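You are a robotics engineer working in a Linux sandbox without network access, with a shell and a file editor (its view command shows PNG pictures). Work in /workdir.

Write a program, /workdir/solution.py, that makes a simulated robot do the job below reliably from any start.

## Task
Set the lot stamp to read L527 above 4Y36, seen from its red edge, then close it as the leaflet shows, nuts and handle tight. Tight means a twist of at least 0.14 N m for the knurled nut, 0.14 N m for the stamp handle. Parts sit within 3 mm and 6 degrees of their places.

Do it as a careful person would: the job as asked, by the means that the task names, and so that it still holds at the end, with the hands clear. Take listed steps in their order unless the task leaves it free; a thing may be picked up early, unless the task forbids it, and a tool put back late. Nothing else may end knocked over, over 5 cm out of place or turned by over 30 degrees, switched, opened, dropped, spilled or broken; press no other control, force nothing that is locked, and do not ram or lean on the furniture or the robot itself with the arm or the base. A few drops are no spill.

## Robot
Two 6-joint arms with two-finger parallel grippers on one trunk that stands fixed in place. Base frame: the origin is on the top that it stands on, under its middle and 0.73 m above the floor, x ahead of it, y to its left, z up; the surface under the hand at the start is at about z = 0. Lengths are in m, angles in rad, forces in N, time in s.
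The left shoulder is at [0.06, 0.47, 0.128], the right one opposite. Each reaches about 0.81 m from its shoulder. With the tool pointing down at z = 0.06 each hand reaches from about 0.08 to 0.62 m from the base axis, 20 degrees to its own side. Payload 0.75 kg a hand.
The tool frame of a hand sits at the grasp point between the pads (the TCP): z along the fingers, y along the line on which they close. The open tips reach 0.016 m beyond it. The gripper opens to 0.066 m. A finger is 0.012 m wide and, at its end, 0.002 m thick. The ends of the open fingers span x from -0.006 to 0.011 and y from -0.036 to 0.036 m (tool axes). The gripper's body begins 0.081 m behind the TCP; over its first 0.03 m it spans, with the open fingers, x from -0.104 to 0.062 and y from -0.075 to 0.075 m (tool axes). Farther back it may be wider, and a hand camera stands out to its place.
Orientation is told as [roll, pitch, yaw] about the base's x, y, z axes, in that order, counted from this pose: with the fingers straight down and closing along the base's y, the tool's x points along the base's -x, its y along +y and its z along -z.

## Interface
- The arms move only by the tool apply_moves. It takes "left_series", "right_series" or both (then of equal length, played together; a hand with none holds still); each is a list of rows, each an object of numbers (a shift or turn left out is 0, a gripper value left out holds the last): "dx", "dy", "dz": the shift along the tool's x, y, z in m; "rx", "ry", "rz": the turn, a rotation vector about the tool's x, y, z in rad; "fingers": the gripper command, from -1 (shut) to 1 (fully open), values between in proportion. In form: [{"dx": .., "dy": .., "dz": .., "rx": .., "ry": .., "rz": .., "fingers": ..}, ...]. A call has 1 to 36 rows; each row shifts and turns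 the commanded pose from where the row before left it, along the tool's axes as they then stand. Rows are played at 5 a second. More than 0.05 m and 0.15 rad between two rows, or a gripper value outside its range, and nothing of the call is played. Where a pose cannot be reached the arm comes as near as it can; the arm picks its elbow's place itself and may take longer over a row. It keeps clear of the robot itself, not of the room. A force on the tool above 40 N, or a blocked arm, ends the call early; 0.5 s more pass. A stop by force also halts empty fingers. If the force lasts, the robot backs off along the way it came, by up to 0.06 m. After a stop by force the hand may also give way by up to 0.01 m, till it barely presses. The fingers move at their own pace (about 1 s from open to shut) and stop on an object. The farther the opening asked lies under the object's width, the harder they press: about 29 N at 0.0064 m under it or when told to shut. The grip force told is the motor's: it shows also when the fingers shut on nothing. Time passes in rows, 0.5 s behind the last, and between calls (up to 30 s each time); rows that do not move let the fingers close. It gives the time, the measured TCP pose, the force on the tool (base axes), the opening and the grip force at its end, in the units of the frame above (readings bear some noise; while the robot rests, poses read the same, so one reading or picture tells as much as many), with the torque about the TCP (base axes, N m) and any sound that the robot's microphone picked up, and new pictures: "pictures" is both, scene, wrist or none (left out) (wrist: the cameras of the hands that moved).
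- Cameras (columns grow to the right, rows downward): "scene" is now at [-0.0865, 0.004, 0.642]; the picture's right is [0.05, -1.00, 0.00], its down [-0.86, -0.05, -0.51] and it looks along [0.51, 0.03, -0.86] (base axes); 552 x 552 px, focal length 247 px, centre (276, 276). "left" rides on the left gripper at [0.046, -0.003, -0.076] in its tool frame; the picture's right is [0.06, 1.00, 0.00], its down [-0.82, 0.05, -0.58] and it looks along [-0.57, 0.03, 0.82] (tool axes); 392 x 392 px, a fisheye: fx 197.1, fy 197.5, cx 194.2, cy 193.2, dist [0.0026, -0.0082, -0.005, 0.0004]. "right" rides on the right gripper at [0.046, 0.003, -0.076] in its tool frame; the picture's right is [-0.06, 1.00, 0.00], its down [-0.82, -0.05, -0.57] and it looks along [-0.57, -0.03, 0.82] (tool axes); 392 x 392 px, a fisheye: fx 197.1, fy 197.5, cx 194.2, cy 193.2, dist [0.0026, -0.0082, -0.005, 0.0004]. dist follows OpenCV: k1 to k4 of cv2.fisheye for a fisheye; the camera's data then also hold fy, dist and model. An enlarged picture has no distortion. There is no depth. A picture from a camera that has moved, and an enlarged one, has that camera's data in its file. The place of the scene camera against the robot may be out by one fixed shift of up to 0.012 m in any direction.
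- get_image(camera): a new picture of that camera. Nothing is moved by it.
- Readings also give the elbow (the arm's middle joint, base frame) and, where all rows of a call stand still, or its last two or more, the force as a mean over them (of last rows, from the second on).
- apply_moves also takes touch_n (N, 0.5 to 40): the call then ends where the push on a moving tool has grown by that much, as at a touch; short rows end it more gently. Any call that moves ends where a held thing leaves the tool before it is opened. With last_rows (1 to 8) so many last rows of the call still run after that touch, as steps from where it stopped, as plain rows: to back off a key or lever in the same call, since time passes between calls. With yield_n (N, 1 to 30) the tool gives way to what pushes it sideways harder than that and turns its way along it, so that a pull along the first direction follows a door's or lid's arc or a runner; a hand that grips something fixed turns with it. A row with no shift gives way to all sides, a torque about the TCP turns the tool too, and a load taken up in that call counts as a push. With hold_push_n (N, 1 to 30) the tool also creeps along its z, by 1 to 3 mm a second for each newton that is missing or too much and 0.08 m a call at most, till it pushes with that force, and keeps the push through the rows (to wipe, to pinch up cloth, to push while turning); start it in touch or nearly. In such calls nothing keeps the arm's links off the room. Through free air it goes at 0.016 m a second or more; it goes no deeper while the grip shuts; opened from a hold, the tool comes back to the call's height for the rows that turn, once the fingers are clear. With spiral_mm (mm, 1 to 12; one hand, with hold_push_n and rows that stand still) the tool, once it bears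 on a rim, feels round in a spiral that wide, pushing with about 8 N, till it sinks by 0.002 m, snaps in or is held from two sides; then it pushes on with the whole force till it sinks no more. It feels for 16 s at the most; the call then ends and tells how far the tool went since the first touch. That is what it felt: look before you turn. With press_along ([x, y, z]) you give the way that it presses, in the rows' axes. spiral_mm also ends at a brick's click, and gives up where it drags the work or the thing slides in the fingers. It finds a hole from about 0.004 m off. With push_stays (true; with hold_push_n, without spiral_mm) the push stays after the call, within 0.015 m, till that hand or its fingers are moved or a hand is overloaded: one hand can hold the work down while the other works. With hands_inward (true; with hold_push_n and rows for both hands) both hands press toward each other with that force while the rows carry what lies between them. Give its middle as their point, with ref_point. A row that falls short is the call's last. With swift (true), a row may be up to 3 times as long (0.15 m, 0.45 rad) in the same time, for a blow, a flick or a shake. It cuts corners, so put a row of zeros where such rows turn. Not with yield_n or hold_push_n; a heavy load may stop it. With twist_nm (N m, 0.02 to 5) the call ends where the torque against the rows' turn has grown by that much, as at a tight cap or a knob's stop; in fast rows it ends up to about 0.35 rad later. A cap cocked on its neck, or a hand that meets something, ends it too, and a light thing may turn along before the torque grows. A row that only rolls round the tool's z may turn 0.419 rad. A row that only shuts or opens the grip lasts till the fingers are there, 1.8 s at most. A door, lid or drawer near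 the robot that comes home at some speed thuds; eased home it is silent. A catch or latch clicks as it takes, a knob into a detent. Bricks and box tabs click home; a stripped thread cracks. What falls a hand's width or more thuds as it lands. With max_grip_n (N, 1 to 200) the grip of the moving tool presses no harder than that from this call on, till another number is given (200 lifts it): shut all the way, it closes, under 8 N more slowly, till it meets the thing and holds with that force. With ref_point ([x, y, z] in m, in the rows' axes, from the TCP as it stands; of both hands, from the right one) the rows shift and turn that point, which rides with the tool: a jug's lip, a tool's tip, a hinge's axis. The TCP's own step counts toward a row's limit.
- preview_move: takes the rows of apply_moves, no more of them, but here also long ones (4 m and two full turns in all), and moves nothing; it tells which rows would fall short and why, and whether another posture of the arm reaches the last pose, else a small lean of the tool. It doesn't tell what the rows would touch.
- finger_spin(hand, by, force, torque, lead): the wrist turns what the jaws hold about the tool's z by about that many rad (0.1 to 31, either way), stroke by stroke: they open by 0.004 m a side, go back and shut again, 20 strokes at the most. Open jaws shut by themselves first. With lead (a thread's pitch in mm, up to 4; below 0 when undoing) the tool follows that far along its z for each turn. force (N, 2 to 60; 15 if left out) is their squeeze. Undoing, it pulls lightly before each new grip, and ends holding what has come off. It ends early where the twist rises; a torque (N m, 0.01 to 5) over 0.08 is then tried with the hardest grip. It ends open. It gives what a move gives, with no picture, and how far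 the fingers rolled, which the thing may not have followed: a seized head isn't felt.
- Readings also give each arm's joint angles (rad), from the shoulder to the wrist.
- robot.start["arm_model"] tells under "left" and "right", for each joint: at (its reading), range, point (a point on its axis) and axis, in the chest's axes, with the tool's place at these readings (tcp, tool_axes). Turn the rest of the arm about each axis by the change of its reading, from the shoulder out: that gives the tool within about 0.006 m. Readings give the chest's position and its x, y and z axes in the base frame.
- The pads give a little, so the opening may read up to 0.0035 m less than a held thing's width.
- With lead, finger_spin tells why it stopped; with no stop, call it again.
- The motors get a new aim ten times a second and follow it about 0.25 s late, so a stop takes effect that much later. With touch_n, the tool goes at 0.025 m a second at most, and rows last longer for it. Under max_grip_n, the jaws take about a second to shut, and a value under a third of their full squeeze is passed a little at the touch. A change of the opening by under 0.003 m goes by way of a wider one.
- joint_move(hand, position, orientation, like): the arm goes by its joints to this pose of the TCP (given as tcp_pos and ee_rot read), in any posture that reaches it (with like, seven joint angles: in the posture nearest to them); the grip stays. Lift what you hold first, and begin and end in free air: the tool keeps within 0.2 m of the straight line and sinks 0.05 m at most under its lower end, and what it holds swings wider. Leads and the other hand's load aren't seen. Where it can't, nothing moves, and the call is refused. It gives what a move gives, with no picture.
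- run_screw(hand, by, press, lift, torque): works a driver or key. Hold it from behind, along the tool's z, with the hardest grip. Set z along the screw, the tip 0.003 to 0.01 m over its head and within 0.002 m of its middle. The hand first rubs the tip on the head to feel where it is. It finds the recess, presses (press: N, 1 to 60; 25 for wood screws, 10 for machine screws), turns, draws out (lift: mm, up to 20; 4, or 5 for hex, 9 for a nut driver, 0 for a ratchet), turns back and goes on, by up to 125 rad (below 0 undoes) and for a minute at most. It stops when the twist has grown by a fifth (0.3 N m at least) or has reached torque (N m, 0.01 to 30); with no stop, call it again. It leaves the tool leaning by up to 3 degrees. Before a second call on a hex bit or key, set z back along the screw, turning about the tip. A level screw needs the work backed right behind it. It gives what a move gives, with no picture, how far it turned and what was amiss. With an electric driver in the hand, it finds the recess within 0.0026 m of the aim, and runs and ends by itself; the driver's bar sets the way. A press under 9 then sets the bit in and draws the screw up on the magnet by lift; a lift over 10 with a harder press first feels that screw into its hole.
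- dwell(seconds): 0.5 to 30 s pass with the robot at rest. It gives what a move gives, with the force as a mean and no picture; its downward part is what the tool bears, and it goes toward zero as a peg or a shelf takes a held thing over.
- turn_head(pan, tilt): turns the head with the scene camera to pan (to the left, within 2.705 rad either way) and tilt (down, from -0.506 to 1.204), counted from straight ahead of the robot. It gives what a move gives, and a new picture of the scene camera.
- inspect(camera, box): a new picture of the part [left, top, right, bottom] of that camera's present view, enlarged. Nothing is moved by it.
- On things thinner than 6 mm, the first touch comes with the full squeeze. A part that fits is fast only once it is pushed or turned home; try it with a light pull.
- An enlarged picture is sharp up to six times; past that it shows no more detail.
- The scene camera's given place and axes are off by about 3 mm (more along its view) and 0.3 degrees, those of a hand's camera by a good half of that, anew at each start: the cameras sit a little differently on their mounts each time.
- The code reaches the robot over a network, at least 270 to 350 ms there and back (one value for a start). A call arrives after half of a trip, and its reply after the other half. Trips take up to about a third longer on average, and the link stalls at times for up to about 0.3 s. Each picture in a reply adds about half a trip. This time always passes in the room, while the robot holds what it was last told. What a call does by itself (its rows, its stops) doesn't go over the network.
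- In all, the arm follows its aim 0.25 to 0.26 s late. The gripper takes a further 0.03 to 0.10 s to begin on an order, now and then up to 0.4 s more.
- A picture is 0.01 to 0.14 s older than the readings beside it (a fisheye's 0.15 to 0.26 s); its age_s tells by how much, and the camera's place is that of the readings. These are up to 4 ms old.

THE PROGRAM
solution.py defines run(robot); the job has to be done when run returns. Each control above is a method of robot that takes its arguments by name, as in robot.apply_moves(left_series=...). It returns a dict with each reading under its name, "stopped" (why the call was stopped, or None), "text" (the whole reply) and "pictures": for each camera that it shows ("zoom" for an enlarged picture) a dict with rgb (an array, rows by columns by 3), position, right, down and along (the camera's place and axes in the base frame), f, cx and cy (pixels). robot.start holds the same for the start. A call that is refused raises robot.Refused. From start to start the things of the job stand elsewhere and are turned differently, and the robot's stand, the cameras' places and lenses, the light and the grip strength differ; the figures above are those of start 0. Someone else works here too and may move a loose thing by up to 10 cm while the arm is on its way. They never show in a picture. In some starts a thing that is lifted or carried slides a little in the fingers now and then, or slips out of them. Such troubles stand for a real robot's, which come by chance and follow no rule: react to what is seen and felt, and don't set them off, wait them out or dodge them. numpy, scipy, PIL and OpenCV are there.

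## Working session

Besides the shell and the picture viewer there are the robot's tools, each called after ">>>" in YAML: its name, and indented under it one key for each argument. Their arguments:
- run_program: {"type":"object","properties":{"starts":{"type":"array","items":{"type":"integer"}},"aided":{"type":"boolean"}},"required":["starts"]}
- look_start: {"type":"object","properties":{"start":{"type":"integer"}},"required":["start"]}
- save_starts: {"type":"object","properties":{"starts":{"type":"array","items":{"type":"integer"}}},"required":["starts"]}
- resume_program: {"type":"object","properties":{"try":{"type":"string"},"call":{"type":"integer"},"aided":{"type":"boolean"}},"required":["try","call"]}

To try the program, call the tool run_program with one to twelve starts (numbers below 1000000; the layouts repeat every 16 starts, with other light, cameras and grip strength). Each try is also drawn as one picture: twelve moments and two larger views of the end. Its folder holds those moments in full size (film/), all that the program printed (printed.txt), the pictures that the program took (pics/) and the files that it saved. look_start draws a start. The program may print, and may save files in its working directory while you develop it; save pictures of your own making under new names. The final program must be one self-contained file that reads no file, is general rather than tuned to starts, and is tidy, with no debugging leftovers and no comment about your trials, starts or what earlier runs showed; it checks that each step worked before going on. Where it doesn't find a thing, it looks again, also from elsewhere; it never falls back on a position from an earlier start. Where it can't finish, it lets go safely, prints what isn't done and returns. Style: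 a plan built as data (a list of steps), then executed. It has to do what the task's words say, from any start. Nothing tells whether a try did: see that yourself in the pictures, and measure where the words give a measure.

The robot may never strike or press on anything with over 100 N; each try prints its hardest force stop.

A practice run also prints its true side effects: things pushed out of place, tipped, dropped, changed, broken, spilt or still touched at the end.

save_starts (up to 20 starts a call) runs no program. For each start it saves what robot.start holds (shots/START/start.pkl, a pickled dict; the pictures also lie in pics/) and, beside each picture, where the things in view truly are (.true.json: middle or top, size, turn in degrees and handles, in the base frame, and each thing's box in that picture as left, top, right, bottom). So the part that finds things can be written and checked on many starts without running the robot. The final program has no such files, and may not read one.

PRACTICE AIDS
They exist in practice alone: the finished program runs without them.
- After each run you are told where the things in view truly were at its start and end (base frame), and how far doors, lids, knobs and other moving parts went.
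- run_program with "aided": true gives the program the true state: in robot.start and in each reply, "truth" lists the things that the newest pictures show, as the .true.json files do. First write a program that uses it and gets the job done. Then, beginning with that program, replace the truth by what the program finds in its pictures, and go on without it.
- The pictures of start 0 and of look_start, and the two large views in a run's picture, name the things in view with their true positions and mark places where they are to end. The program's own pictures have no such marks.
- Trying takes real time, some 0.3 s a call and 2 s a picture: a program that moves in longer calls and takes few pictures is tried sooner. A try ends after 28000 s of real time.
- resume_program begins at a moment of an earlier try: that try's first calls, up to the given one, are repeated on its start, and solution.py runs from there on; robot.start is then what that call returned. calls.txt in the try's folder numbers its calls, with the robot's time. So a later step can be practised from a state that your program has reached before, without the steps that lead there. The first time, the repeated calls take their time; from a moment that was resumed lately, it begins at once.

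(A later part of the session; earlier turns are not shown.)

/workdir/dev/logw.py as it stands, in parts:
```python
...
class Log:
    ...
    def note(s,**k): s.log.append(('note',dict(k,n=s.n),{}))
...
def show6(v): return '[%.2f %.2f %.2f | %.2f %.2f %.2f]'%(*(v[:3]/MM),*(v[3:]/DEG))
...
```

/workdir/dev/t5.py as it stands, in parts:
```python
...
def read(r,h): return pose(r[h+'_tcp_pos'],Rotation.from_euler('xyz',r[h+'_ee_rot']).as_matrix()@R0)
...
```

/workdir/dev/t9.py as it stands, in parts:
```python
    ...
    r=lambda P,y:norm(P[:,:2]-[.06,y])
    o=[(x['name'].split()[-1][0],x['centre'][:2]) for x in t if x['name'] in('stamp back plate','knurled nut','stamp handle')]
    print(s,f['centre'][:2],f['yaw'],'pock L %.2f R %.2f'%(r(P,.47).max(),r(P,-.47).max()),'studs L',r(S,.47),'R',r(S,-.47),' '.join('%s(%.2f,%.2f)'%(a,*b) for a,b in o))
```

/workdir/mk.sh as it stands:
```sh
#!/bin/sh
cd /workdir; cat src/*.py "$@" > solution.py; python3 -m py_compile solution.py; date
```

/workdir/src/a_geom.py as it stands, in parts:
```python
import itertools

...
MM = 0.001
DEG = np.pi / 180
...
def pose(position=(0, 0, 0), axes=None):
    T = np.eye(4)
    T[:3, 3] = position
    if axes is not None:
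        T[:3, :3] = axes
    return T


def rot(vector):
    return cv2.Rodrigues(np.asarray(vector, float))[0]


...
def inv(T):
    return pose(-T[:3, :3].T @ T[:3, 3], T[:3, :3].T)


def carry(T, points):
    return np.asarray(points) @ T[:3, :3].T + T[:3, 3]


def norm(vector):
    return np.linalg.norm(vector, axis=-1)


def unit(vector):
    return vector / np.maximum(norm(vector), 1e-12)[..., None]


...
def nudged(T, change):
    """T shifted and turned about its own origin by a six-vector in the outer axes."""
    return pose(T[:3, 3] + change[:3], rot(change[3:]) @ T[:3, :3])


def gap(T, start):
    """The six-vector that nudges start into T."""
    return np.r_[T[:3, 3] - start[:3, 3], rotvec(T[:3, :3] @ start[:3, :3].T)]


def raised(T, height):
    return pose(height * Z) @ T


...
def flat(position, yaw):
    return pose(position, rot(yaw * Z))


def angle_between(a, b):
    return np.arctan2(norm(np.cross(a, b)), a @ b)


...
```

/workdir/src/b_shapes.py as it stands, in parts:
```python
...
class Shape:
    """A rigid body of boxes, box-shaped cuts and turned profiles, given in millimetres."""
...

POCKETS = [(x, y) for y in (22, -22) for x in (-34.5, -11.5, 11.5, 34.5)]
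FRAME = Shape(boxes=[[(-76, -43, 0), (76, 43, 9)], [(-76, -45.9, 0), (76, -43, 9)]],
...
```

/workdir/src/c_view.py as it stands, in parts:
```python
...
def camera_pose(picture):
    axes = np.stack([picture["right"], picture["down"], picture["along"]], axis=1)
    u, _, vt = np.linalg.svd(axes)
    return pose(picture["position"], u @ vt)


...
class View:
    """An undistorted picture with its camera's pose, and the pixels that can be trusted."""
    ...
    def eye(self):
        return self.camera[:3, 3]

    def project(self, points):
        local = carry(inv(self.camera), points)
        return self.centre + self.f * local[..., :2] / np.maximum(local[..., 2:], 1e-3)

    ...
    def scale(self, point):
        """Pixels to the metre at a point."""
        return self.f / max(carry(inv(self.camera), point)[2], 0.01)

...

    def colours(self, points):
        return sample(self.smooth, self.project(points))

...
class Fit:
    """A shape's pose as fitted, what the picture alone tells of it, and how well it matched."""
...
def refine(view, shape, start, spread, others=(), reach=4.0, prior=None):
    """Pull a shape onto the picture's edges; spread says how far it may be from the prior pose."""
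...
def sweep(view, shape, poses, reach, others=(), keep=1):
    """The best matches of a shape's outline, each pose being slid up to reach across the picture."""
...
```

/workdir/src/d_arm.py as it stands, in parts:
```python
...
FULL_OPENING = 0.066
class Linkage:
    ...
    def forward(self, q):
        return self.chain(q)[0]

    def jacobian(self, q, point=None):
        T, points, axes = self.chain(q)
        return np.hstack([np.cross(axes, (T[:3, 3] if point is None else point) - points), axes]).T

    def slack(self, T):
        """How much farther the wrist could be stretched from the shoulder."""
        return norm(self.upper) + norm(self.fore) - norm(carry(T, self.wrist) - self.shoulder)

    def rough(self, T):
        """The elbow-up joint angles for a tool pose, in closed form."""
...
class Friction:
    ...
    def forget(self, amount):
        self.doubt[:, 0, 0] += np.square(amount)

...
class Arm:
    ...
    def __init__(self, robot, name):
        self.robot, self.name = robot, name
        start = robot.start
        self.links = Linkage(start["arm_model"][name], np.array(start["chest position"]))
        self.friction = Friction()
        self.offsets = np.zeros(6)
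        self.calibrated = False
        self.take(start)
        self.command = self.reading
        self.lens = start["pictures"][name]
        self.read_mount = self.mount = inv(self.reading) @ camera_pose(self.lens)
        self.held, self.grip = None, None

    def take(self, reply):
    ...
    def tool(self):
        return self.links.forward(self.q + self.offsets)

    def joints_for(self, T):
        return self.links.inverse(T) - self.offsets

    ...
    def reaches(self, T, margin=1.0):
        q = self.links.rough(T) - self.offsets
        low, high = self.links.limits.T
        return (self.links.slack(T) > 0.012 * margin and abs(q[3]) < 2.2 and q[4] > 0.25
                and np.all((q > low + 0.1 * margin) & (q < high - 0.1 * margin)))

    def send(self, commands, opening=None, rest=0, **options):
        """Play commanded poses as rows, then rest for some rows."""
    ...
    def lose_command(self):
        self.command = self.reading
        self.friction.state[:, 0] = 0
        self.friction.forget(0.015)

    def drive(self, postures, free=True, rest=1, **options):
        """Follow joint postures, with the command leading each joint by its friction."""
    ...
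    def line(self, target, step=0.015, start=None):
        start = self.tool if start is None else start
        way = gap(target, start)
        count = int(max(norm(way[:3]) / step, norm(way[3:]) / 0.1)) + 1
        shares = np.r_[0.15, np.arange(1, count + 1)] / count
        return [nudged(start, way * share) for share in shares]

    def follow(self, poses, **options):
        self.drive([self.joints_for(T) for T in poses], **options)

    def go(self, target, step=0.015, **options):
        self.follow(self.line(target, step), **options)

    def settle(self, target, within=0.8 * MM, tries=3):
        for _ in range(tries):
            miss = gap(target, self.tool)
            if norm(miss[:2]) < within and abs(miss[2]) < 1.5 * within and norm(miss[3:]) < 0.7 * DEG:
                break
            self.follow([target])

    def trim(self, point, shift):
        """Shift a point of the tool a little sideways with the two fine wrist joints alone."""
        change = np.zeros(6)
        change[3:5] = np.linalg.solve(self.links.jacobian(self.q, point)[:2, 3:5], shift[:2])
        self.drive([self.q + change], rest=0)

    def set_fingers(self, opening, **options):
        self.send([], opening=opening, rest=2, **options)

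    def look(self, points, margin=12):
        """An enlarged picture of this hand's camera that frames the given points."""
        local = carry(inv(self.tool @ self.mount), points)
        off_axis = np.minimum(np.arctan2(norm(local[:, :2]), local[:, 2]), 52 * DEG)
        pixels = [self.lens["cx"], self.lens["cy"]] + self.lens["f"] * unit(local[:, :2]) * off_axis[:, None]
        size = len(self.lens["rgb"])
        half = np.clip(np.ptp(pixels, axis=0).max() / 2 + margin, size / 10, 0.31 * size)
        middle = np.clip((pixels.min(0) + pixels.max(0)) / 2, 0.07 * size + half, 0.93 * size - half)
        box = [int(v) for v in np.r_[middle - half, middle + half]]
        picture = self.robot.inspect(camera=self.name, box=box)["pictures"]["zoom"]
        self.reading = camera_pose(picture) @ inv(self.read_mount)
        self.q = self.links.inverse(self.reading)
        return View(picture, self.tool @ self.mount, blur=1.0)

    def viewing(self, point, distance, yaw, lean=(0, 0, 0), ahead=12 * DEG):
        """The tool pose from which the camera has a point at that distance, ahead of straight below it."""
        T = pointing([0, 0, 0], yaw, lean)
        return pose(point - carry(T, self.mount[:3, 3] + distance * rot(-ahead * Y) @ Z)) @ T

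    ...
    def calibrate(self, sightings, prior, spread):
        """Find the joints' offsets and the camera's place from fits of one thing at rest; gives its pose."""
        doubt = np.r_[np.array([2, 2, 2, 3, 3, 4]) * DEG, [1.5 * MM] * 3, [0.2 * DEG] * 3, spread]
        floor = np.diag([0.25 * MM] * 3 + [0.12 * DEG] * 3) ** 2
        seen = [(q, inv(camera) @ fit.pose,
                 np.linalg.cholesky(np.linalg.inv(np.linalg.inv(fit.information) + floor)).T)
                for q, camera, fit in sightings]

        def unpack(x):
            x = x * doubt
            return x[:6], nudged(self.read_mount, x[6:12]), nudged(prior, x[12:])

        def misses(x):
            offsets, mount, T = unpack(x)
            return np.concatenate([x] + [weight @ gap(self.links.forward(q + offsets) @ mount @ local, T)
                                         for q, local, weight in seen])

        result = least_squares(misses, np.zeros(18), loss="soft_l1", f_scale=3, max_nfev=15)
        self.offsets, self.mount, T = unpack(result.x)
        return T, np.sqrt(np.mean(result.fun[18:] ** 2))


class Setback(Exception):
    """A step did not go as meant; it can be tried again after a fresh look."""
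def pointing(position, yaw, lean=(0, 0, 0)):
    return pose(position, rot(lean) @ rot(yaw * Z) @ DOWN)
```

View /tmp/a.png

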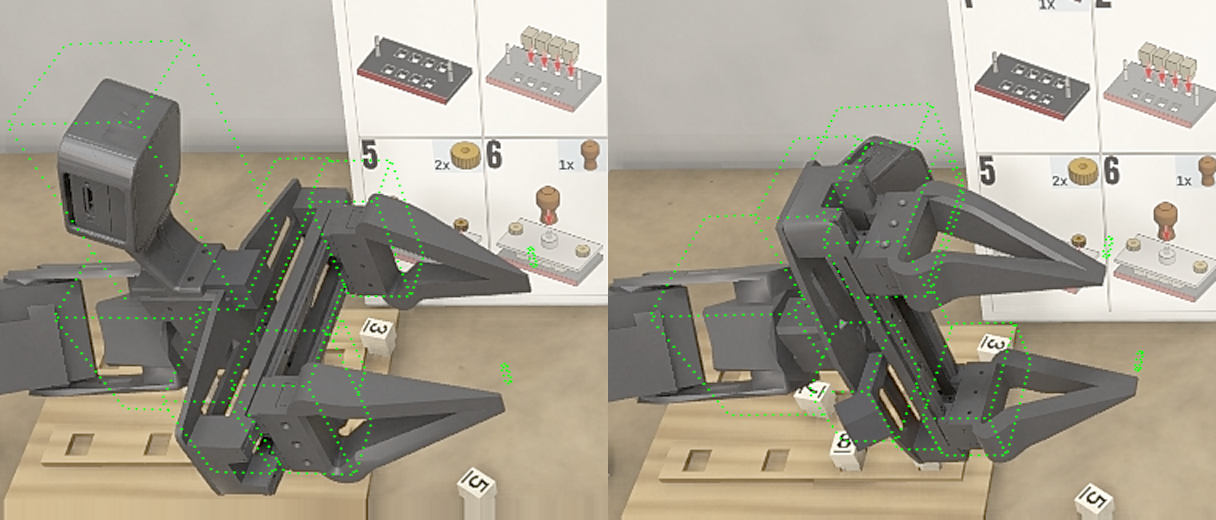

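```bash
cd /workdir && python3 - <<'E'
s=open('src/b_shapes.py').read()
s=s[:s.index('POCKETS =')].rstrip()+'''

    def distance(self, points):
        """How far points lie outside the body, with cuts and waists taken as filled."""
        excesses = [np.abs(points - box.mean(0)) - np.ptp(box, axis=0) / 2 for box in self.boxes]
        for at, profile in self.turned:
            bottom, top = profile[[0, -1], 1]
            excesses.append(np.c_[norm(points[:, :2] - at) - profile[:, 0].max(),
                                  np.abs(points[:, 2] - (top + bottom) / 2) - (top - bottom) / 2])
        return np.min([norm(np.maximum(e, 0)) + np.minimum(e.max(1), 0) for e in excesses], axis=0)


class Fingers(Shape):
    """The two fingers at one opening, in the tool's axes: their silhouette and their cross-sections."""

    RIM = np.array([(15.1, 16.2, -15), (9.3, 1.7, 16), (9.3, 0, 16), (-0.8, 0, 16), (-11.4, 2.9, -15)]) * MM
    SECTIONS = np.array([(-81, -25, 25, 6, 33), (-56, -25, 34, 5, 33), (-42, -21, 22, 5, 29),
                         (16, -0.8, 9.3, 0, 1.7)]) * MM

    def __init__(self, opening):
        self.spacing = 2 * MM
        self.opening = opening
        edges = [self.line(a, b) for rim in self.pair(self.RIM) for a, b in zip(rim, rim[1:])]
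        self.points, self.tangents = (np.concatenate(part) for part in zip(*edges))

    def pair(self, points):
        return [(points + self.opening / 2 * Y) * [1, side, 1] for side in (-1, 1)]

    def outline(self, eye):
        return self.points, self.tangents

    def skin(self, heights):
        """Points round each finger at the given heights in millimetres."""
        points = []
        for z in np.array(heights) * MM:
            x0, x1, y0, y1 = (np.interp(z, self.SECTIONS[:, 0], side) for side in self.SECTIONS.T[1:])
            points += [(x, y, z) for x in np.linspace(x0, x1, 2 + int((x1 - x0) / 0.009)) for y in (y0, y1)]
        return self.pair(np.array(points))


POCKETS = [(x, y) for y in (22, -22) for x in (-34.5, -11.5, 11.5, 34.5)]
STUDS = [(-62, 0), (62, 0)]
STUD = Shape(turned=[((0, 0), [(3, 0), (3, 12), (2.1, 13)])], spacing=0.8)
FRAME = Shape(boxes=[[(-76, -43, 4), (76, 43, 13)], [(-76, -45.9, 4), (76, -43, 13)]],
              cuts=[[(x - 7.65, y - 9.65, 4), (x + 7.65, y + 9.65, 13)] for x, y in POCKETS],
              turned=[(at, [(3, 13), (3, 46), (2.1, 47)]) for at in STUDS], spacing=3)
TYPE = Shape(boxes=[[(-9, -11, 13), (9, 11, 28)], [(-7, -9, 3), (7, 9, 13)]], spacing=1.6)
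PLATE = Shape(boxes=[[(-76, -40, 1), (76, 40, 6)]], bores=[(at, 3.7, 6) for at in STUDS], spacing=3,
              turned=[((0, 0), [(13, 6), (13, 20)]), ((0, 0), [(4, 20), (4, 31), (3, 32)])])
NUT = Shape(turned=[((0, 0), [(11, 0), (11, 12.5)])], bores=[((0, 0), 3.3, z) for z in (0, 12.5)], spacing=1.6)
HANDLE = Shape(turned=[((0, 0), [(14, 0), (14, 15), (10.5, 25), (19, 34), (19, 49), (11, 58)])], spacing=2.5)
BOARD = Shape(boxes=[[(-135, -145, 0), (135, 145, 8)]], spacing=8)
RAILED_BOARD = Shape(boxes=[[(-135, -145, 0), (135, 145, 8)], [(-120, -110, 8), (120, 110, 14)]], spacing=50)
LEAFLET = Shape(boxes=[[(-100 + 25 * i, -215, 45 * i), (100, 215, 45 * i + 45)] for i in range(6)], spacing=50)
MAST = Shape(boxes=[[(-75, -30, 0), (30, 30, 600)]], turned=[((0, 0), [(62, 0), (62, 50)])], spacing=50)
ARM_BASE = Shape(turned=[((0, 0), [(105, 0), (105, 22)]), ((0, 0), [(70, 22), (70, 165)])], spacing=50)
PALM = Shape(boxes=[[(-22, -72, -108), (25, 72, -81)], [(-22, -24, -108), (62, 24, -78)], [(0, -72, -108), (1, 72, -81)],
                    [(-112, -24, -150), (-22, 24, -94)], [(-28, -38, -225), (35, 38, -108)]], spacing=14)
'''
open('src/b_shapes.py','w').write(s)

s=open('src/c_view.py').read()
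s=s.replace('''    def colours(self, points):''','''    def blank(self, points, margin):
        """Distrust the pixels within the hull of some points."""
        hull = cv2.convexHull(np.rint(self.project(points)).clip(-3e4, 3e4).astype(np.int32))
        cv2.fillConvexPoly(self.clear, hull, 0)
        cv2.polylines(self.clear, [hull], True, 0, int(2 * margin + 1))

    def colours(self, points):''')
open('src/c_view.py','w').write(s)

s=open('src/d_arm.py').read()
a=s.index('    def trim(');b=s.index('    def set_fingers')
s=s[:a]+'''    def trim(self, point, miss):
        """Shift a point of the tool a little sideways, and turn it, with the fine wrist joints alone."""
        change, level = np.zeros(6), [0, 1, 5]
        change[3:] = np.linalg.solve(self.links.jacobian(self.q, point)[level, 3:], miss[level])
        self.drive([self.q + change], rest=0)

'''+s[b:]
s=s.replace('''        self.send([], opening=opening, rest=2, **options)
''','''        self.send([], opening=opening, rest=2, **options)
''')
s=s.replace('''        self.command = self.reading
        self.friction.state[:, 0] = 0
        self.friction.forget(0.015)
''','''        self.command = self.reading
        self.friction.forget(0.01)
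''')
s=s.replace('''        doubt = np.r_[np.array([2, 2, 2, 3, 3, 4]) * DEG, [1.5 * MM] * 3, [0.2 * DEG] * 3, spread]''','''        doubt = np.r_[np.array([2, 2, 2, 3, 3, 4]) * DEG, [self.mount_doubt] * 3, [0.2 * DEG] * 3, spread]''')
s=s.replace('''nudged(self.read_mount, x[6:12]), nudged''','''nudged(np.eye(4), x[6:12]) @ self.seen_mount, nudged''')
s=s.replace('''        self.read_mount = self.mount = inv(self.reading) @ camera_pose(self.lens)
        self.held, self.grip = None, None
''','''        self.read_mount = self.seen_mount = self.mount = inv(self.reading) @ camera_pose(self.lens)
        self.mount_doubt = 1.5 * MM
''')
s=s.replace('''    def look(self, points, margin=12):
        """An enlarged picture of this hand's camera that frames the given points."""
''','''    def zoom(self, points, margin=8):
        """An enlarged picture of this hand's camera that frames the given points."""
''')
s=s.replace('''        return View(picture, self.tool @ self.mount, blur=1.0)
''','''        return picture

    def look(self, points):
        picture = self.zoom(points)
        view = View(picture, self.tool @ self.mount, blur=1.0 if picture["f"] < 700 else 1.3)
        for finger in Fingers(self.opening).skin([16, -42]) + Fingers(self.opening).skin([-42, -50, -56, -65]):
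            view.blank(carry(self.tool, finger), 3 + 0.004 * view.f)
        return view

    def find_fingers(self):
        """Tell from the fingers' silhouette where the camera sits on its mount."""
        fingers = Fingers(self.opening)
        view = View(self.zoom(carry(self.tool, fingers.points)), self.read_mount, blur=1.0)
        view.smooth = np.minimum(view.smooth, 110)
        spread = [2 * MM] * 3 + [1e-4] * 3
        starts = [pose(np.array(shift) * MM) for shift in itertools.product((-2, 2), repeat=3)]
        fit = max((refine(view, fingers, T, spread, reach=0.03 * view.f, prior=np.eye(4)) for T in starts),
                  key=lambda fit: fit.match)
        if fit.match > 0.6:
            self.seen_mount = self.mount = inv(fit.pose) @ self.read_mount
            self.mount_doubt = 0.3 * MM
        return fit.match > 0.6
''')
open('src/d_arm.py','w').write(s)
E
cat > src/e_bench.py <<'E'


# ---------------------------------------------------------------- the things on the bench

class Kind:
    """A sort of part: its shape, where it is held, and how it goes into the stamp."""

    def __init__(self, name, shape, width, hold, pad, ways, turns, lead_in=0, slant=0):
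        self.name, self.shape = name, shape
        self.width = np.array(width) * MM          # across its x and y, where it is held
        self.hold = np.array(hold) * MM            # the point that goes between the fingers
        self.pad = np.array(pad) * MM              # the same point in the tool's axes
        self.ways = np.array(ways) * DEG           # the directions in which the fingers may close
        self.turns = np.array(turns) * DEG         # the turns that leave it looking the same
        self.lead_in = lead_in * MM                # how high over its seat it first meets the stamp
        self.slant = slant * DEG                   # how far the hand may lean while fitting it
        self.round = len(turns) > 2
        points = shape.points[::3]
        self.skin = np.r_[points, points[points[:, 2] < shape.low[2] + 1e-6] * [1, 1, 0]]

    def span(self, grip):
        """The part's width between the fingers."""
        return self.width[np.abs(grip[1, :2]).argmax()]

    def grips(self, T, leans):
        """Poses of the part in the tool's axes for the ways to take it from pose T, with the hand's lean."""
        up = np.abs(T[2, :3]).argmax()
        down = -np.sign(T[2, up]) * np.eye(3)[up]
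        for lean, way in itertools.product(leans, self.ways):
            across = rot(way * Z) @ X
            if abs(across @ down) < 0.01:
                along = rot(lean * across) @ down
                axes = np.stack([np.cross(across, along), across, along], axis=1)
                yield inv(pose(self.hold - axes @ self.pad, axes)), abs(lean)


ANY_WAY = range(0, 360, 30)
FRAMES = Kind("frame", FRAME, (24.7, 24.7), (11.5, 0, 12), (4.2, 0, 11), (90, 270), [0])
TYPES = Kind("type", TYPE, (18, 22), (0, 0, 21.5), (3.8, 0, 11), (0, 90, 180, 270), [0], lead_in=13, slant=16)
PLATES = Kind("back plate", PLATE, (26, 26), (0, 0, 14), (3.8, 0, 11), ANY_WAY, (0, 180), lead_in=19, slant=16)
NUTS = Kind("nut", NUT, (22, 22), (0, 0, 7.5), (0, 0, 11), ANY_WAY, ANY_WAY, lead_in=13, slant=5)
HANDLES = Kind("handle", HANDLE, (38, 38), (0, 0, 41), (0, 0, 11), ANY_WAY, ANY_WAY, lead_in=12, slant=5)


def tilt_of(T):
    return angle_between(T[:3, 2], Z)


class Thing:
    """A part as last seen. Once it is fitted, seat is its pose in the frame's axes."""

    def __init__(self, kind, T, sign=None):
        self.kind, self.shape, self.sign = kind, kind.shape, sign
        self.seat = None
        self.place(T)

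    def __str__(self):
        return f"{self.kind.name} {self.sign}" if self.sign else self.kind.name

    def place(self, T):
        """Note a new pose; a round thing that lies is given the one with its y axis level."""
        if self.kind.round and 40 * DEG < tilt_of(T) < 140 * DEG:
            level = unit(np.cross(Z, T[:3, 2]))
            T = pose(T[:3, 3], np.stack([np.cross(level, T[:3, 2]), level, T[:3, 2]], axis=1))
        self.pose = T

    @property
    def middle(self):
        return carry(self.pose, self.shape.middle)


class Bench:
    """All that is known to stand on the bench."""

    def __init__(self):
        self.things, self.boards, self.fixtures = [], [], [(MAST, np.eye(4))]
        self.frame = None

    def bodies(self, skip=()):
        return [(thing.shape, thing.pose) for thing in self.things if thing not in skip]

    def bodies_near(self, point, skip=(), reach=0.17):
        return [(shape, T) for shape, T in self.bodies(skip) if norm(T[:3, 3] - point) < reach]

    @property
    def stamp(self):
        return [self.frame] + [thing for thing in self.things if thing.seat is not None]

    def move_stamp(self, T):
        self.frame.pose = T
        for thing in self.stamp[1:]:
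            thing.pose = T @ thing.seat

    def room(self, points, skip=(), most=0.04):
        """How far each point lies from everything that stands on the bench, up to most."""
        room = np.full(len(points), most)
        for shape, T in self.bodies(skip) + self.boards + self.fixtures:
            corners = carry(T, shape.corners)
            near = np.all((points > corners.min(0) - most) & (points < corners.max(0) + most), axis=1)
            if near.any():
                room[near] = np.minimum(room[near], shape.distance(carry(inv(T), points[near])))
        return room

    def height_near(self, points, skip=(), reach=0.14):
        """The top of the tallest loose thing that stands, or may have been moved, under some points."""
        return max([0.04] + [carry(T, shape.corners)[:, 2].max() for shape, T in self.bodies(skip)
                             if norm(points[:, :2] - T[:2, 3]).min() < reach + shape.high[0]])
E
cat > src/g_hand.py <<'E'


# ---------------------------------------------------------------- what one hand can do

SIDE_ROOM = 7 * MM
GOOD_MATCH = {FRAME: 0.4, TYPE: 0.38, PLATE: 0.38, NUT: 0.33, HANDLE: 0.25, STUD: 0.3}


def spread_in(axes, shifts, turns):
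    """A covariance of poses, from standard deviations in millimetres and degrees along some axes."""
    root = np.kron(np.eye(2), axes[:3, :3]) * np.r_[np.array(shifts) * MM, np.array(turns) * DEG]
    return root @ root.T


def measure(view, shape, guesses, reach, spread, others=()):
    """The best fit of a shape near any of the guessed poses."""
    wide = max(4, 1.2 * MM * view.scale(carry(guesses[0], shape.middle)))
    fits = [refine(view, shape, T, spread, others, wide) for _, T in sweep(view, shape, guesses, reach, others, keep=2)]
    fit = max(fits, key=lambda fit: fit.match, default=Fit(guesses[0]))
    return refine(view, shape, fit.pose, spread, others) if fit.match else fit


class Hand(Arm):
    """An arm that knows the bench and what it holds; grip is the held thing's pose in the tool's axes."""

    def __init__(self, robot, name, bench):
        super().__init__(robot, name)
        self.bench = bench
        self.held, self.grip = None, None
        bench.fixtures.append((ARM_BASE, pose(self.links.shoulder * [1, 1, 0])))

    # -- getting about

    @staticmethod
    @functools.lru_cache(None)
    def hull(opening_mm):
        """Points on the hand, and the room that each of them should be left."""
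        heights = [16, 12, 8, 4, 0, -5, -11, -18, -26, -34, -42, -56, -68]
        points = np.concatenate(Fingers(opening_mm * MM).skin(heights) + [PALM.points])
        return points, np.interp(points[:, 2], [-0.08, 0.016], [4 * MM, 1 * MM])

    def room_at(self, T, opening, skip=(), load=False):
        points, wanted = self.hull(round(opening / MM))
        if load and self.held:
            skin = carry(self.grip, self.held.kind.skin)
            points, wanted = np.r_[points, skin], np.r_[wanted, np.zeros(len(skin))]
        points = carry(T, points)
        return np.min(np.minimum(self.bench.room(points, (self.held, *skip)), points[:, 2]) - wanted)

    def lifted(self, T, floor):
        """T raised till the hand and its load are above a floor, and drawn in till it is in reach."""
        points = self.hull(round(self.opening / MM))[0]
        if self.held:
            points = np.r_[points, carry(self.grip, self.held.kind.skin)]
        T = raised(T, max(0, floor - carry(T, points)[:, 2].min()))
        inward = rot(self.bearing(carry(T, self.links.wrist)) * Z) @ -X
        return pose(inward * 1.2 * max(0, 0.008 - self.links.slack(T))) @ T

    def arc(self, start, end, draw_in):
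        """Poses that swing round the shoulder, with the wrist's joints turning evenly."""
        q0, q1 = self.links.rough(start), self.links.rough(end)
        polar = np.array([[norm((T[:3, 3] - self.links.shoulder)[:2]), self.bearing(T[:3, 3]), T[2, 3]]
                          for T in (start, end)])
        turn = np.abs(q1 - q0)
        count = int(max((norm(gap(end, start)[:3]) + draw_in) / 0.025, (turn[0] + turn[3:].max()) / 0.12)) + 2
        poses = []
        for share in np.interp(np.arange(1, count + 1), [0, 1, count - 1, count], [0, 0.4 / count, 1 - 0.4 / count, 1]):
            radius, bearing, z = polar[0] + share * (polar[1] - polar[0])
            radius -= min(draw_in, max(0, radius - 0.25)) * np.sin(np.pi * share) ** 0.5
            position = self.links.shoulder * [1, 1, 0] + radius * rot(bearing * Z) @ X + z * Z
            poses.append(pose(position, self.links.forward(q0 + share * (q1 - q0))[:3, :3]))
        return poses

    def ways_to(self, target):
        start = self.tool
        if norm(gap(target, start)[:2]) < 0.03 and np.abs(self.joints_for(target) - self.q).max() < 0.7:
            yield self.line(target)
        under = np.array([T[:3, 3] for T in self.arc(start, target, 0)])
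        for extra, draw_in in itertools.product((0.015, 0.05, 0.12), (0, 0.08, 0.18)):
            floor = self.bench.height_near(under, [self.held]) + extra
            up, over = self.lifted(start, floor), self.lifted(target, floor)
            across = [self.lifted(T, floor) for T in self.arc(up, over, draw_in)]
            yield self.line(up, 0.02) + across + self.line(target, start=over)

    def travel(self, target, opening=None):
        """Go to a pose over whatever stands between."""
        widest = max(self.opening, opening or 0)
        wanted = min([8 * MM] + [self.room_at(T, widest, load=True) - MM for T in (self.tool, target)])
        for poses in self.ways_to(target):
            if all(self.reaches(T, 0.1) and self.room_at(T, widest, load=True) > wanted for T in poses[2:]):
                return self.follow(poses, opening=opening, rest=2)
        raise Setback(f"the {self.name} hand found no free way")

    def park(self, place=(0.22, 0.55, 0.3)):
        position = np.array(place) * [1, np.sign(self.links.shoulder[1]), 1]
        if norm(self.tool[:3, 3] - position) > 0.04:
            self.travel(pointing(position, 0))

    def align(self, target, within=0.3 * MM):
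        """Bring the held thing's foot to a pose, closely in the level directions."""
        self.settle(target @ inv(self.grip), tries=2)
        for _ in range(8):
            now = self.tool @ self.grip
            miss = gap(target, now)
            if norm(miss[:2]) < within and abs(miss[5]) * self.held.shape.high[0] < 0.6 * within:
                break
            self.trim(now[:3, 3], 0.8 * miss)

    # -- looking

    def look_round(self, shape, T, reach):
        points = carry(T, shape.points[::5])
        return self.look(np.concatenate([points + reach * way for way in (X, -X, Y, -Y)]))

    def examine(self, thing, reach, turn):
        """Measure a thing at rest that should be within reach and turn of where it was last seen."""
        view = self.look_round(thing.shape, thing.pose, reach)
        step = 3 * MM / norm(thing.shape.high - thing.shape.middle) / 2
        count = 0 if thing.kind.round and tilt_of(thing.pose) < 0.3 else int(turn / step)
        guesses = [pose(thing.middle, rot(k * step * Z)) @ pose(-thing.middle) @ thing.pose
                   for k in sorted(range(-count, count + 1), key=abs)]
        lean = 3 if thing.kind is PLATES else 0.3
        fit = measure(view, thing.shape, guesses, reach, spread_in(np.eye(3), (3, 3, 1), (lean, lean, 5)),
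                      self.hiding(thing))
        if fit.match < GOOD_MATCH[thing.shape] or fit.count < 30:
            raise Setback(f"the {thing} is not where it was")
        thing.place(fit.pose)
        return view

    def hiding(self, thing):
        if self.held:
            self.held.pose = self.tool @ self.grip
        return self.bench.bodies_near(thing.middle, [thing])

    def examine_held(self):
        """Measure how the held thing sits in the fingers, in which it may have slid."""
        self.check_hold()
        kind = self.held.kind
        view = self.look_round(kind.shape, self.tool @ self.grip, 5 * MM)
        spread = spread_in(self.tool, (2, 0.5, 1), (1.5, 3, 1.5))
        slides = [pose(kind.pad + drop * MM * Z, rot(lean * DEG * Y)) @ pose(-kind.pad) @ self.grip
                  for lean in (0, -8, 8, -18, 18) for drop in (0, 5)]
        fit = measure(view, kind.shape, [self.tool @ grip for grip in slides], 6 * MM, spread)
        if fit.match < 0.8 * GOOD_MATCH[kind.shape]:
            raise Setback(f"the {self.held} sits badly in the fingers")
        self.grip = inv(self.tool) @ fit.pose

    # -- taking and leaving

    def check_hold(self):
        if self.opening < self.held.kind.span(self.grip) - 5 * MM:
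            thing, self.held = self.held, None
            raise Setback(f"the {thing} is not in the fingers")

    def pick(self, thing, grip, side_room=SIDE_ROOM):
        """Take a thing so that it has the given pose in the tool's axes, and lift it clear."""
        span = thing.kind.span(grip)
        depth = 16 * MM - carry(grip, thing.shape.points)[:, 2].min()

        def backed(distance):
            return thing.pose @ inv(grip) @ pose(-distance * Z)

        self.travel(self.lifted(backed(depth + 0.035), 0), opening=span + 2 * side_room)
        self.examine(thing, 0.016, 20 * DEG)
        self.go(backed(depth + 0.007), rest=2)
        self.examine(thing, 0.004, 0)
        self.settle(backed(depth + 0.007), within=0.2 * side_room, tries=2)
        self.go(backed(0), step=0.008)
        self.settle(backed(0), within=0.7 * MM)
        if norm(gap(backed(0), self.tool)[:3]) > 3.5 * MM:
            raise Setback(f"the fingers did not get round the {thing}")
        self.set_fingers(0)
        self.held, self.grip = thing, inv(self.tool) @ thing.pose
        self.grip[1, 3] -= carry(self.grip, thing.kind.hold)[1]
        self.check_hold()
        if self.opening > span + 2.5 * MM:
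            raise Setback(f"the {thing} is askew between the fingers")
        self.friction.forget(0.005)
        self.go(self.lifted(raised(self.tool, 0.02), 0), step=0.008)

    def let_go(self, side_room=5 * MM, back=0.035):
        if self.held:
            self.held.place(self.tool @ self.grip)
        self.held = None
        self.set_fingers(self.opening + 2 * side_room)
        self.go(self.lifted(self.tool @ pose(-back * Z), 0), step=0.008)

    def set_down(self, T):
        self.travel(self.lifted(raised(T, 0.025) @ inv(self.grip), 0))
        self.examine_held()
        self.go(raised(T, 0.005) @ inv(self.grip), step=0.008)
        self.go(raised(T, -0.002) @ inv(self.grip), step=0.003, free=False)
        thing = self.held
        self.let_go()
        thing.place(np.c_[T[:, :3], np.r_[thing.pose[:2, 3], T[2:, 3]]])
E
sed -i 's/^import itertools/import functools\nimport itertools/' src/a_geom.py
cat > dev/xc.py <<'E'
def tpose(t): return flat([*t['centre'][:2],t['foot_top_z'][0]],t['yaw']*DEG)
SIGN=dict(two='2',three='3',four='4',five='5',six='6',seven='7',eight='8',nine='9',l='L',y='Y',m='M')
def things_of(r):
    tr=r.get('truth') or [];tr=tr['things'] if isinstance(tr,dict) else tr
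    return [t for t in tr if 'centre' in t]
def fill(bench,tr):
    for t in tr:
        n=t['name'];T=tpose(t)
        if 'type' in n: bench.things.append(Thing(TYPES,T,SIGN[n.split()[-2]]))
        if 'frame' in n: bench.frame=Thing(FRAMES,T@pose([0,.0015,0]));bench.things.append(bench.frame)
        if 'plate' in n: bench.things.append(Thing(PLATES,T))
        if 'nut' in n: bench.things.append(Thing(NUTS,T))
        if 'handle' in n: bench.things.append(Thing(HANDLES,T))
        if 'board' in n: bench.boards.append((BOARD,T))
_measure=measure
def measure(view,shape,guesses,reach,spread,others=()):
    f=_measure(view,shape,guesses,reach,spread,others);nm=lambda s:[k for k,v in globals().items() if v is s][0]
    print('  [%d t%.0f] %s %s m%.2f n%d'%(LOG.n,LOG.t,sys._getframe(1).f_code.co_name,nm(shape),f.match,f.count),show6(gap(f.pose,guesses[0])))
    LOG.note(tag=nm(shape),cam=view.camera,pose=f.pose,guesses=guesses,reach=reach,spread=spread,others=[(nm(s),T) for s,T in others],blur=view.blur,clear=np.packbits(view.clear),match=f.match,by=sys._getframe(1).f_code.co_name);return f
def tell(h,*names):
    r=h.reply
    print('    t%.0f open %.1f F'%(r['time'],h.opening/MM),np.array(r[h.name+'_force']),'M',np.array(r[h.name+'_wrist_torque']),'z %.1f'%(h.tool[2,3]/MM),[(t['name'][:9],t['centre'],t['yaw'],t['tilt']) for t in things_of(r) if any(n in t['name'] for n in names)],extra(r))
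def extra(r): return [l for l in r['text'].split('\n') if not l.startswith(('time','left_','right_','chest','head','truth'))]
E
cat > src/h_job.py <<'E'


# ---------------------------------------------------------------- the job

VIEWPOINTS = [(0.24, 0, 0, 0), (0.19, 70, 0, 0), (0.22, 140, 20, 40), (0.23, 30, 25, -70),
              (0.26, 0, 30, 0), (0.23, -30, 25, 70), (0.22, -140, 20, -40), (0.19, -70, 0, 0)]


def calibrate(hand, spread):
    """Look at the frame from several sides to learn how far the arm's readings are out."""
    frame = hand.bench.frame
    prior, sightings, fingers_seen = frame.pose, [], False
    bearing = hand.bearing(frame.middle)
    for distance, yaw, lean, side in VIEWPOINTS:
        leans = [rot(bearing * Z) @ (lean * rot(side * DEG * Z) @ -Y - out * Y) * DEG for out in (0, 10, 20, 30)]
        poses = [hand.lifted(hand.viewing(frame.middle, distance, bearing + yaw * DEG, v), 0.085) for v in leans]
        poses = [T for T in poses if hand.reaches(T) and hand.room_at(T, FULL_OPENING) > 0.025]
        if not poses:
            continue
        hand.travel(poses[0], opening=FULL_OPENING)
        fingers_seen = fingers_seen or hand.find_fingers()
        reach, turn = (0.045, 9) if len(sightings) < 2 else (0.012, 3)
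        view = hand.look_round(FRAME, frame.pose, reach / 2)
        guesses = [frame.pose @ flat([0, 0, 0], a * DEG) for a in sorted(range(-turn, turn + 1, 3), key=abs)]
        fit = measure(view, FRAME, guesses, reach, [0.02] * 3 + [0.1] * 3, hand.hiding(frame))
        if fit.match > 0.5 and fit.count > 150:
            sightings.append((hand.q, view.camera, fit))
            frame.pose, misfit = hand.calibrate(sightings, prior, spread)
            if misfit > 2.5:
                raise Setback("the frame has moved")
    if len(sightings) < 4:
        raise Setback(f"the {hand.name} hand's camera did not find the frame")
    hand.calibrated = True
E
cat > dev/e3.py <<'E'
def choose(h,thing,goals):
    best=None
    for grip,lean in thing.kind.grips(thing.pose,[0]):
        T=thing.pose@inv(grip);o=thing.kind.span(grip)+.014
        if not h.reaches(T) or (thing.kind is TYPES and o<.035):continue
        room=h.room_at(T,o,[thing])
        for G in goals:
            E=G@inv(grip)
            if not h.reaches(E) or h.room_at(raised(E,.02),o-.004,[thing])<0:continue
            c=abs(h.links.rough(T)[5])*.5+abs(h.links.rough(E)[5])-1000*min(room,0)
            if best is None or c<best[0]:best=(c,grip,G)
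    return best[1:]
def fit(h,thing,seat,base):
    B=h.bench;k=thing.kind;print('==',thing)
    grip,G=choose(h,thing,[B.frame.pose@seat@flat([0,0,0],a) for a in k.turns]);seat=inv(B.frame.pose)@G
    h.pick(thing,grip);tell(h);print('   grip',show6(gap(h.grip,grip)))
    T=raised(G,k.lead_in+.03)@inv(h.grip)
    if k is PLATES:T=raised(T,.02)@pose([-.06,0,0])
    h.travel(h.lifted(T,0));h.examine_held();print('   grip',show6(gap(h.grip,grip)))
    h.examine(base,.008,0);B.move_stamp(base.pose@inv(base.seat) if base.seat is not None else base.pose)
    G=B.frame.pose@seat
    if k is NUTS:
        v=h.look_round(STUD,G,.008);G=measure(v,STUD,[G],.0015,spread_in(np.eye(3),(.6,.6,.1),(.1,.1,.1)),[(NUT,h.tool@h.grip)]).pose
    h.go(raised(G,k.lead_in+.004)@inv(h.grip),step=.008)
    for i in range(5):
        n=LOG.n;h.align(raised(G,k.lead_in+.002));print('   aligned',LOG.n-n,show6(gap(h.tool@h.grip,G)))
        h.go(raised(h.tool,-.008),step=.003,free=False);e=gap(h.tool@h.grip,G);print('   down',show6(e));tell(h)
        if e[2]<k.lead_in-.004 or k.round:break
    if k.round:
        for by,tq in ((6,None),(31,.2),(31,.2),(31,.2)):
            q=h.q;r=h.robot.finger_spin(hand=h.name,by=by,lead=1.,**({'torque':tq} if tq else {}));h.take(r);h.lose_command();print('   spin',h.q-q,show6(gap(h.tool@h.grip,G)));tell(h,k.name,'frame')
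            if 'twist' in ' '.join(extra(r)) or 'tight' in ' '.join(extra(r)):break
    else:
        h.go(raised(G,-.002)@inv(h.grip),step=.003,free=False);print('   seat',show6(gap(h.tool@h.grip,G)));tell(h,'frame')
    h.let_go();thing.seat=seat;thing.pose=G;h.send([],rest=1)
    try:h.examine(thing,.006,0)
    except Setback as e:print(e)
@logged
def run(robot):
    B=Bench();L=Hand(robot,'left',B);R=Hand(robot,'right',B)
    L.park();R.park();fill(B,things_of(robot.turn_head(pan=0,tilt=.95)))
    for h,sp in ((L,[.003,.003,.0005,.001,.001,.005]),(R,[.002,.002,.0005,.001,.001,.004])):
        F=B.frame.pose;calibrate(h,sp);print(h.offsets/DEG,show6(gap(h.seen_mount,h.read_mount)),show6(gap(h.mount,h.read_mount)),show6(gap(B.frame.pose,F)));h.park()
    get=lambda k,s=None:[t for t in B.things if t.kind is k and t.sign==s and t.seat is None][0]
    def attempt(h,*a):
        try:fit(h,*a)
        except Setback as e:
            print('SETBACK',e);h.let_go()
    for s,(x,y) in zip('L5274Y36',POCKETS): attempt(L,get(TYPES,s),pose([x*MM,y*MM,0]),B.frame)
    L.park();plate=get(PLATES);attempt(R,plate,pose([0,0,.028]),B.frame)
    for x,y in STUDS: attempt(R,get(NUTS),pose([x*MM,0,.034]),plate)
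    attempt(R,get(HANDLES),pose([0,0,.048]),plate);R.park()
E
./mk.sh dev/logw.py dev/xc.py dev/e3.py
```

```text
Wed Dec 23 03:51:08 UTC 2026
```

>>> run_program:
  starts: [14,8]
  aided: true

```text
start 14: the program ran to its end; ended at 16 s after 3 calls; force stops 0; side effects: none; picture: runs/011_start14/film.png
truly, at the start (base frame, m): stamp frame middle [0.241, 0.028, 0.024], turned 180.0 degrees; two type middle [0.503, 0.523, 0.014], turned -143.0 degrees; three type middle [0.481, 0.197, 0.022], turned 165.0 degrees; four type middle [0.26, 0.247, 0.022], turned 89.0 degrees; five type middle [0.338, 0.106, 0.014], turned 144.0 degrees; six type middle [0.378, 0.498, 0.014], turned 135.0 degrees; seven type middle [0.434, 0.332, 0.022], turned -12.0 degrees; letter l type middle [0.26, 0.354, 0.022], turned 57.0 degrees; letter y type middle [0.238, 0.143, 0.014], turned 6.0 degrees; stamp back plate middle [0.209, -0.142, 0.022], turned 93.0 degrees; knurled nut middle [0.455, -0.274, 0.015], turned 37.0 degrees; knurled nut middle [0.418, -0.056, 0.007], turned 17.0 degrees; stamp handle middle [0.393, -0.224, 0.037], turned 164.0 degrees; nine type middle [0.383, 0.235, 0.022], turned -90.0 degrees; eight type middle [0.383, 0.295, 0.022], turned -90.0 degrees; letter m type middle [0.298, 0.355, 0.022], turned -90.0 degrees
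truly, at the end (base frame, m): stamp frame middle [0.241, 0.028, 0.024], turned 180.0 degrees; two type middle [0.503, 0.523, 0.014], turned -143.0 degrees; three type middle [0.481, 0.197, 0.022], turned 165.0 degrees; four type middle [0.26, 0.247, 0.022], turned 89.0 degrees; five type middle [0.338, 0.106, 0.014], turned 144.0 degrees; six type middle [0.378, 0.498, 0.014], turned 135.0 degrees; seven type middle [0.434, 0.332, 0.022], turned -12.0 degrees; letter l type middle [0.26, 0.354, 0.022], turned 57.0 degrees; letter y type middle [0.238, 0.143, 0.014], turned 6.0 degrees; stamp back plate middle [0.209, -0.142, 0.022], turned 93.0 degrees; knurled nut middle [0.455, -0.274, 0.015], turned 37.0 degrees; knurled nut middle [0.418, -0.056, 0.007], turned 17.0 degrees; stamp handle middle [0.393, -0.224, 0.037], turned 164.0 degrees; letter m type middle [0.298, 0.355, 0.022], turned -90.0 degrees; blue jersey middle [0.142, -0.79, 0.022], its own corners (two of the hem, then the upper outer ends) [[0.192, -0.767, 0.003], [0.138, -0.796, 0.002], [0.109, -0.728, 0.001], [0.185, -0.905, 0.002]], the middle of its top edge [0.096, -0.825, 0.002], 22% lying open; lot stamp parts board middle [0.383, 0.325, 0.007], turned -90.0 degrees
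CRASH  "solution.py", line 1034, in fill
    n=t['name'];T=tpose(t)
                  ~~~~~^^^
  File "solution.py", line 1027, in tpose
    def tpose(t): return flat([*t['centre'][:2],t['foot_top_z'][0]],t['yaw']*DEG)
                                                ~^^^^^^^^^^^^^^
KeyError: 'foot_top_z'

start 8: the program ran to its end; ended at 924 s after 422 calls; force stops 0; side effects: none; picture: runs/011_start8/film.png
truly, at the start (base frame, m): stamp frame middle [0.172, -0.028, 0.024], turned -63.0 degrees; two type middle [0.333, -0.022, 0.014], turned 99.0 degrees; three type middle [0.42, 0.333, 0.022], turned -5.0 degrees; four type middle [0.103, 0.265, 0.014], turned 112.0 degrees; five type middle [0.246, 0.533, 0.014], turned -47.0 degrees; six type middle [0.299, 0.153, 0.014], turned -106.0 degrees; seven type middle [0.331, 0.233, 0.022], turned -23.0 degrees; letter l type middle [0.398, 0.089, 0.014], turned -63.0 degrees; letter y type middle [0.224, 0.417, 0.022], turned 171.0 degrees; stamp back plate middle [0.438, -0.286, 0.023], turned -24.0 degrees; knurled nut middle [0.281, -0.316, 0.015], turned 177.0 degrees; knurled nut middle [0.354, -0.189, 0.015], turned -139.0 degrees; stamp handle middle [0.298, -0.432, 0.037], turned -8.0 degrees; lot stamp parts board middle [0.283, -0.305, 0.004], turned -90.0 degrees; nine type middle [0.283, 0.235, 0.022], turned -90.0 degrees; lot stamp leaflet middle [0.533, 0.01, 0.133], turned -90.0 degrees
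truly, at the end (base frame, m): stamp frame middle [0.17, -0.029, 0.024], turned -67.0 degrees; two type middle [0.196, -0.031, 0.015], turned -67.0 degrees; four type middle [0.138, -0.006, 0.015], turned -67.0 degrees; five type middle [0.187, -0.009, 0.015], turned -66.0 degrees; six type middle [0.165, -0.069, 0.015], turned -67.0 degrees; seven type middle [0.206, -0.052, 0.015], turned -67.0 degrees; letter l type middle [0.178, 0.012, 0.015], turned -67.0 degrees; letter y type middle [0.147, -0.026, 0.015], turned -67.0 degrees; stamp back plate middle [0.172, -0.029, 0.045], turned 113.0 degrees; knurled nut middle [0.171, -0.005, 0.045], turned 88.0 degrees; knurled nut middle [0.196, -0.086, 0.047], turned 78.0 degrees; stamp handle middle [0.368, -0.387, 0.026], turned -46.0 degrees; letter m type middle [0.164, 0.385, 0.022], turned -92.0 degrees; lot stamp parts board middle [0.248, 0.351, 0.007], turned -93.0 degrees; eight type middle [0.246, 0.321, 0.022], turned -92.0 degrees; lot stamp leaflet middle [0.3, 0.314, 0.05], turned -106.0 degrees
```

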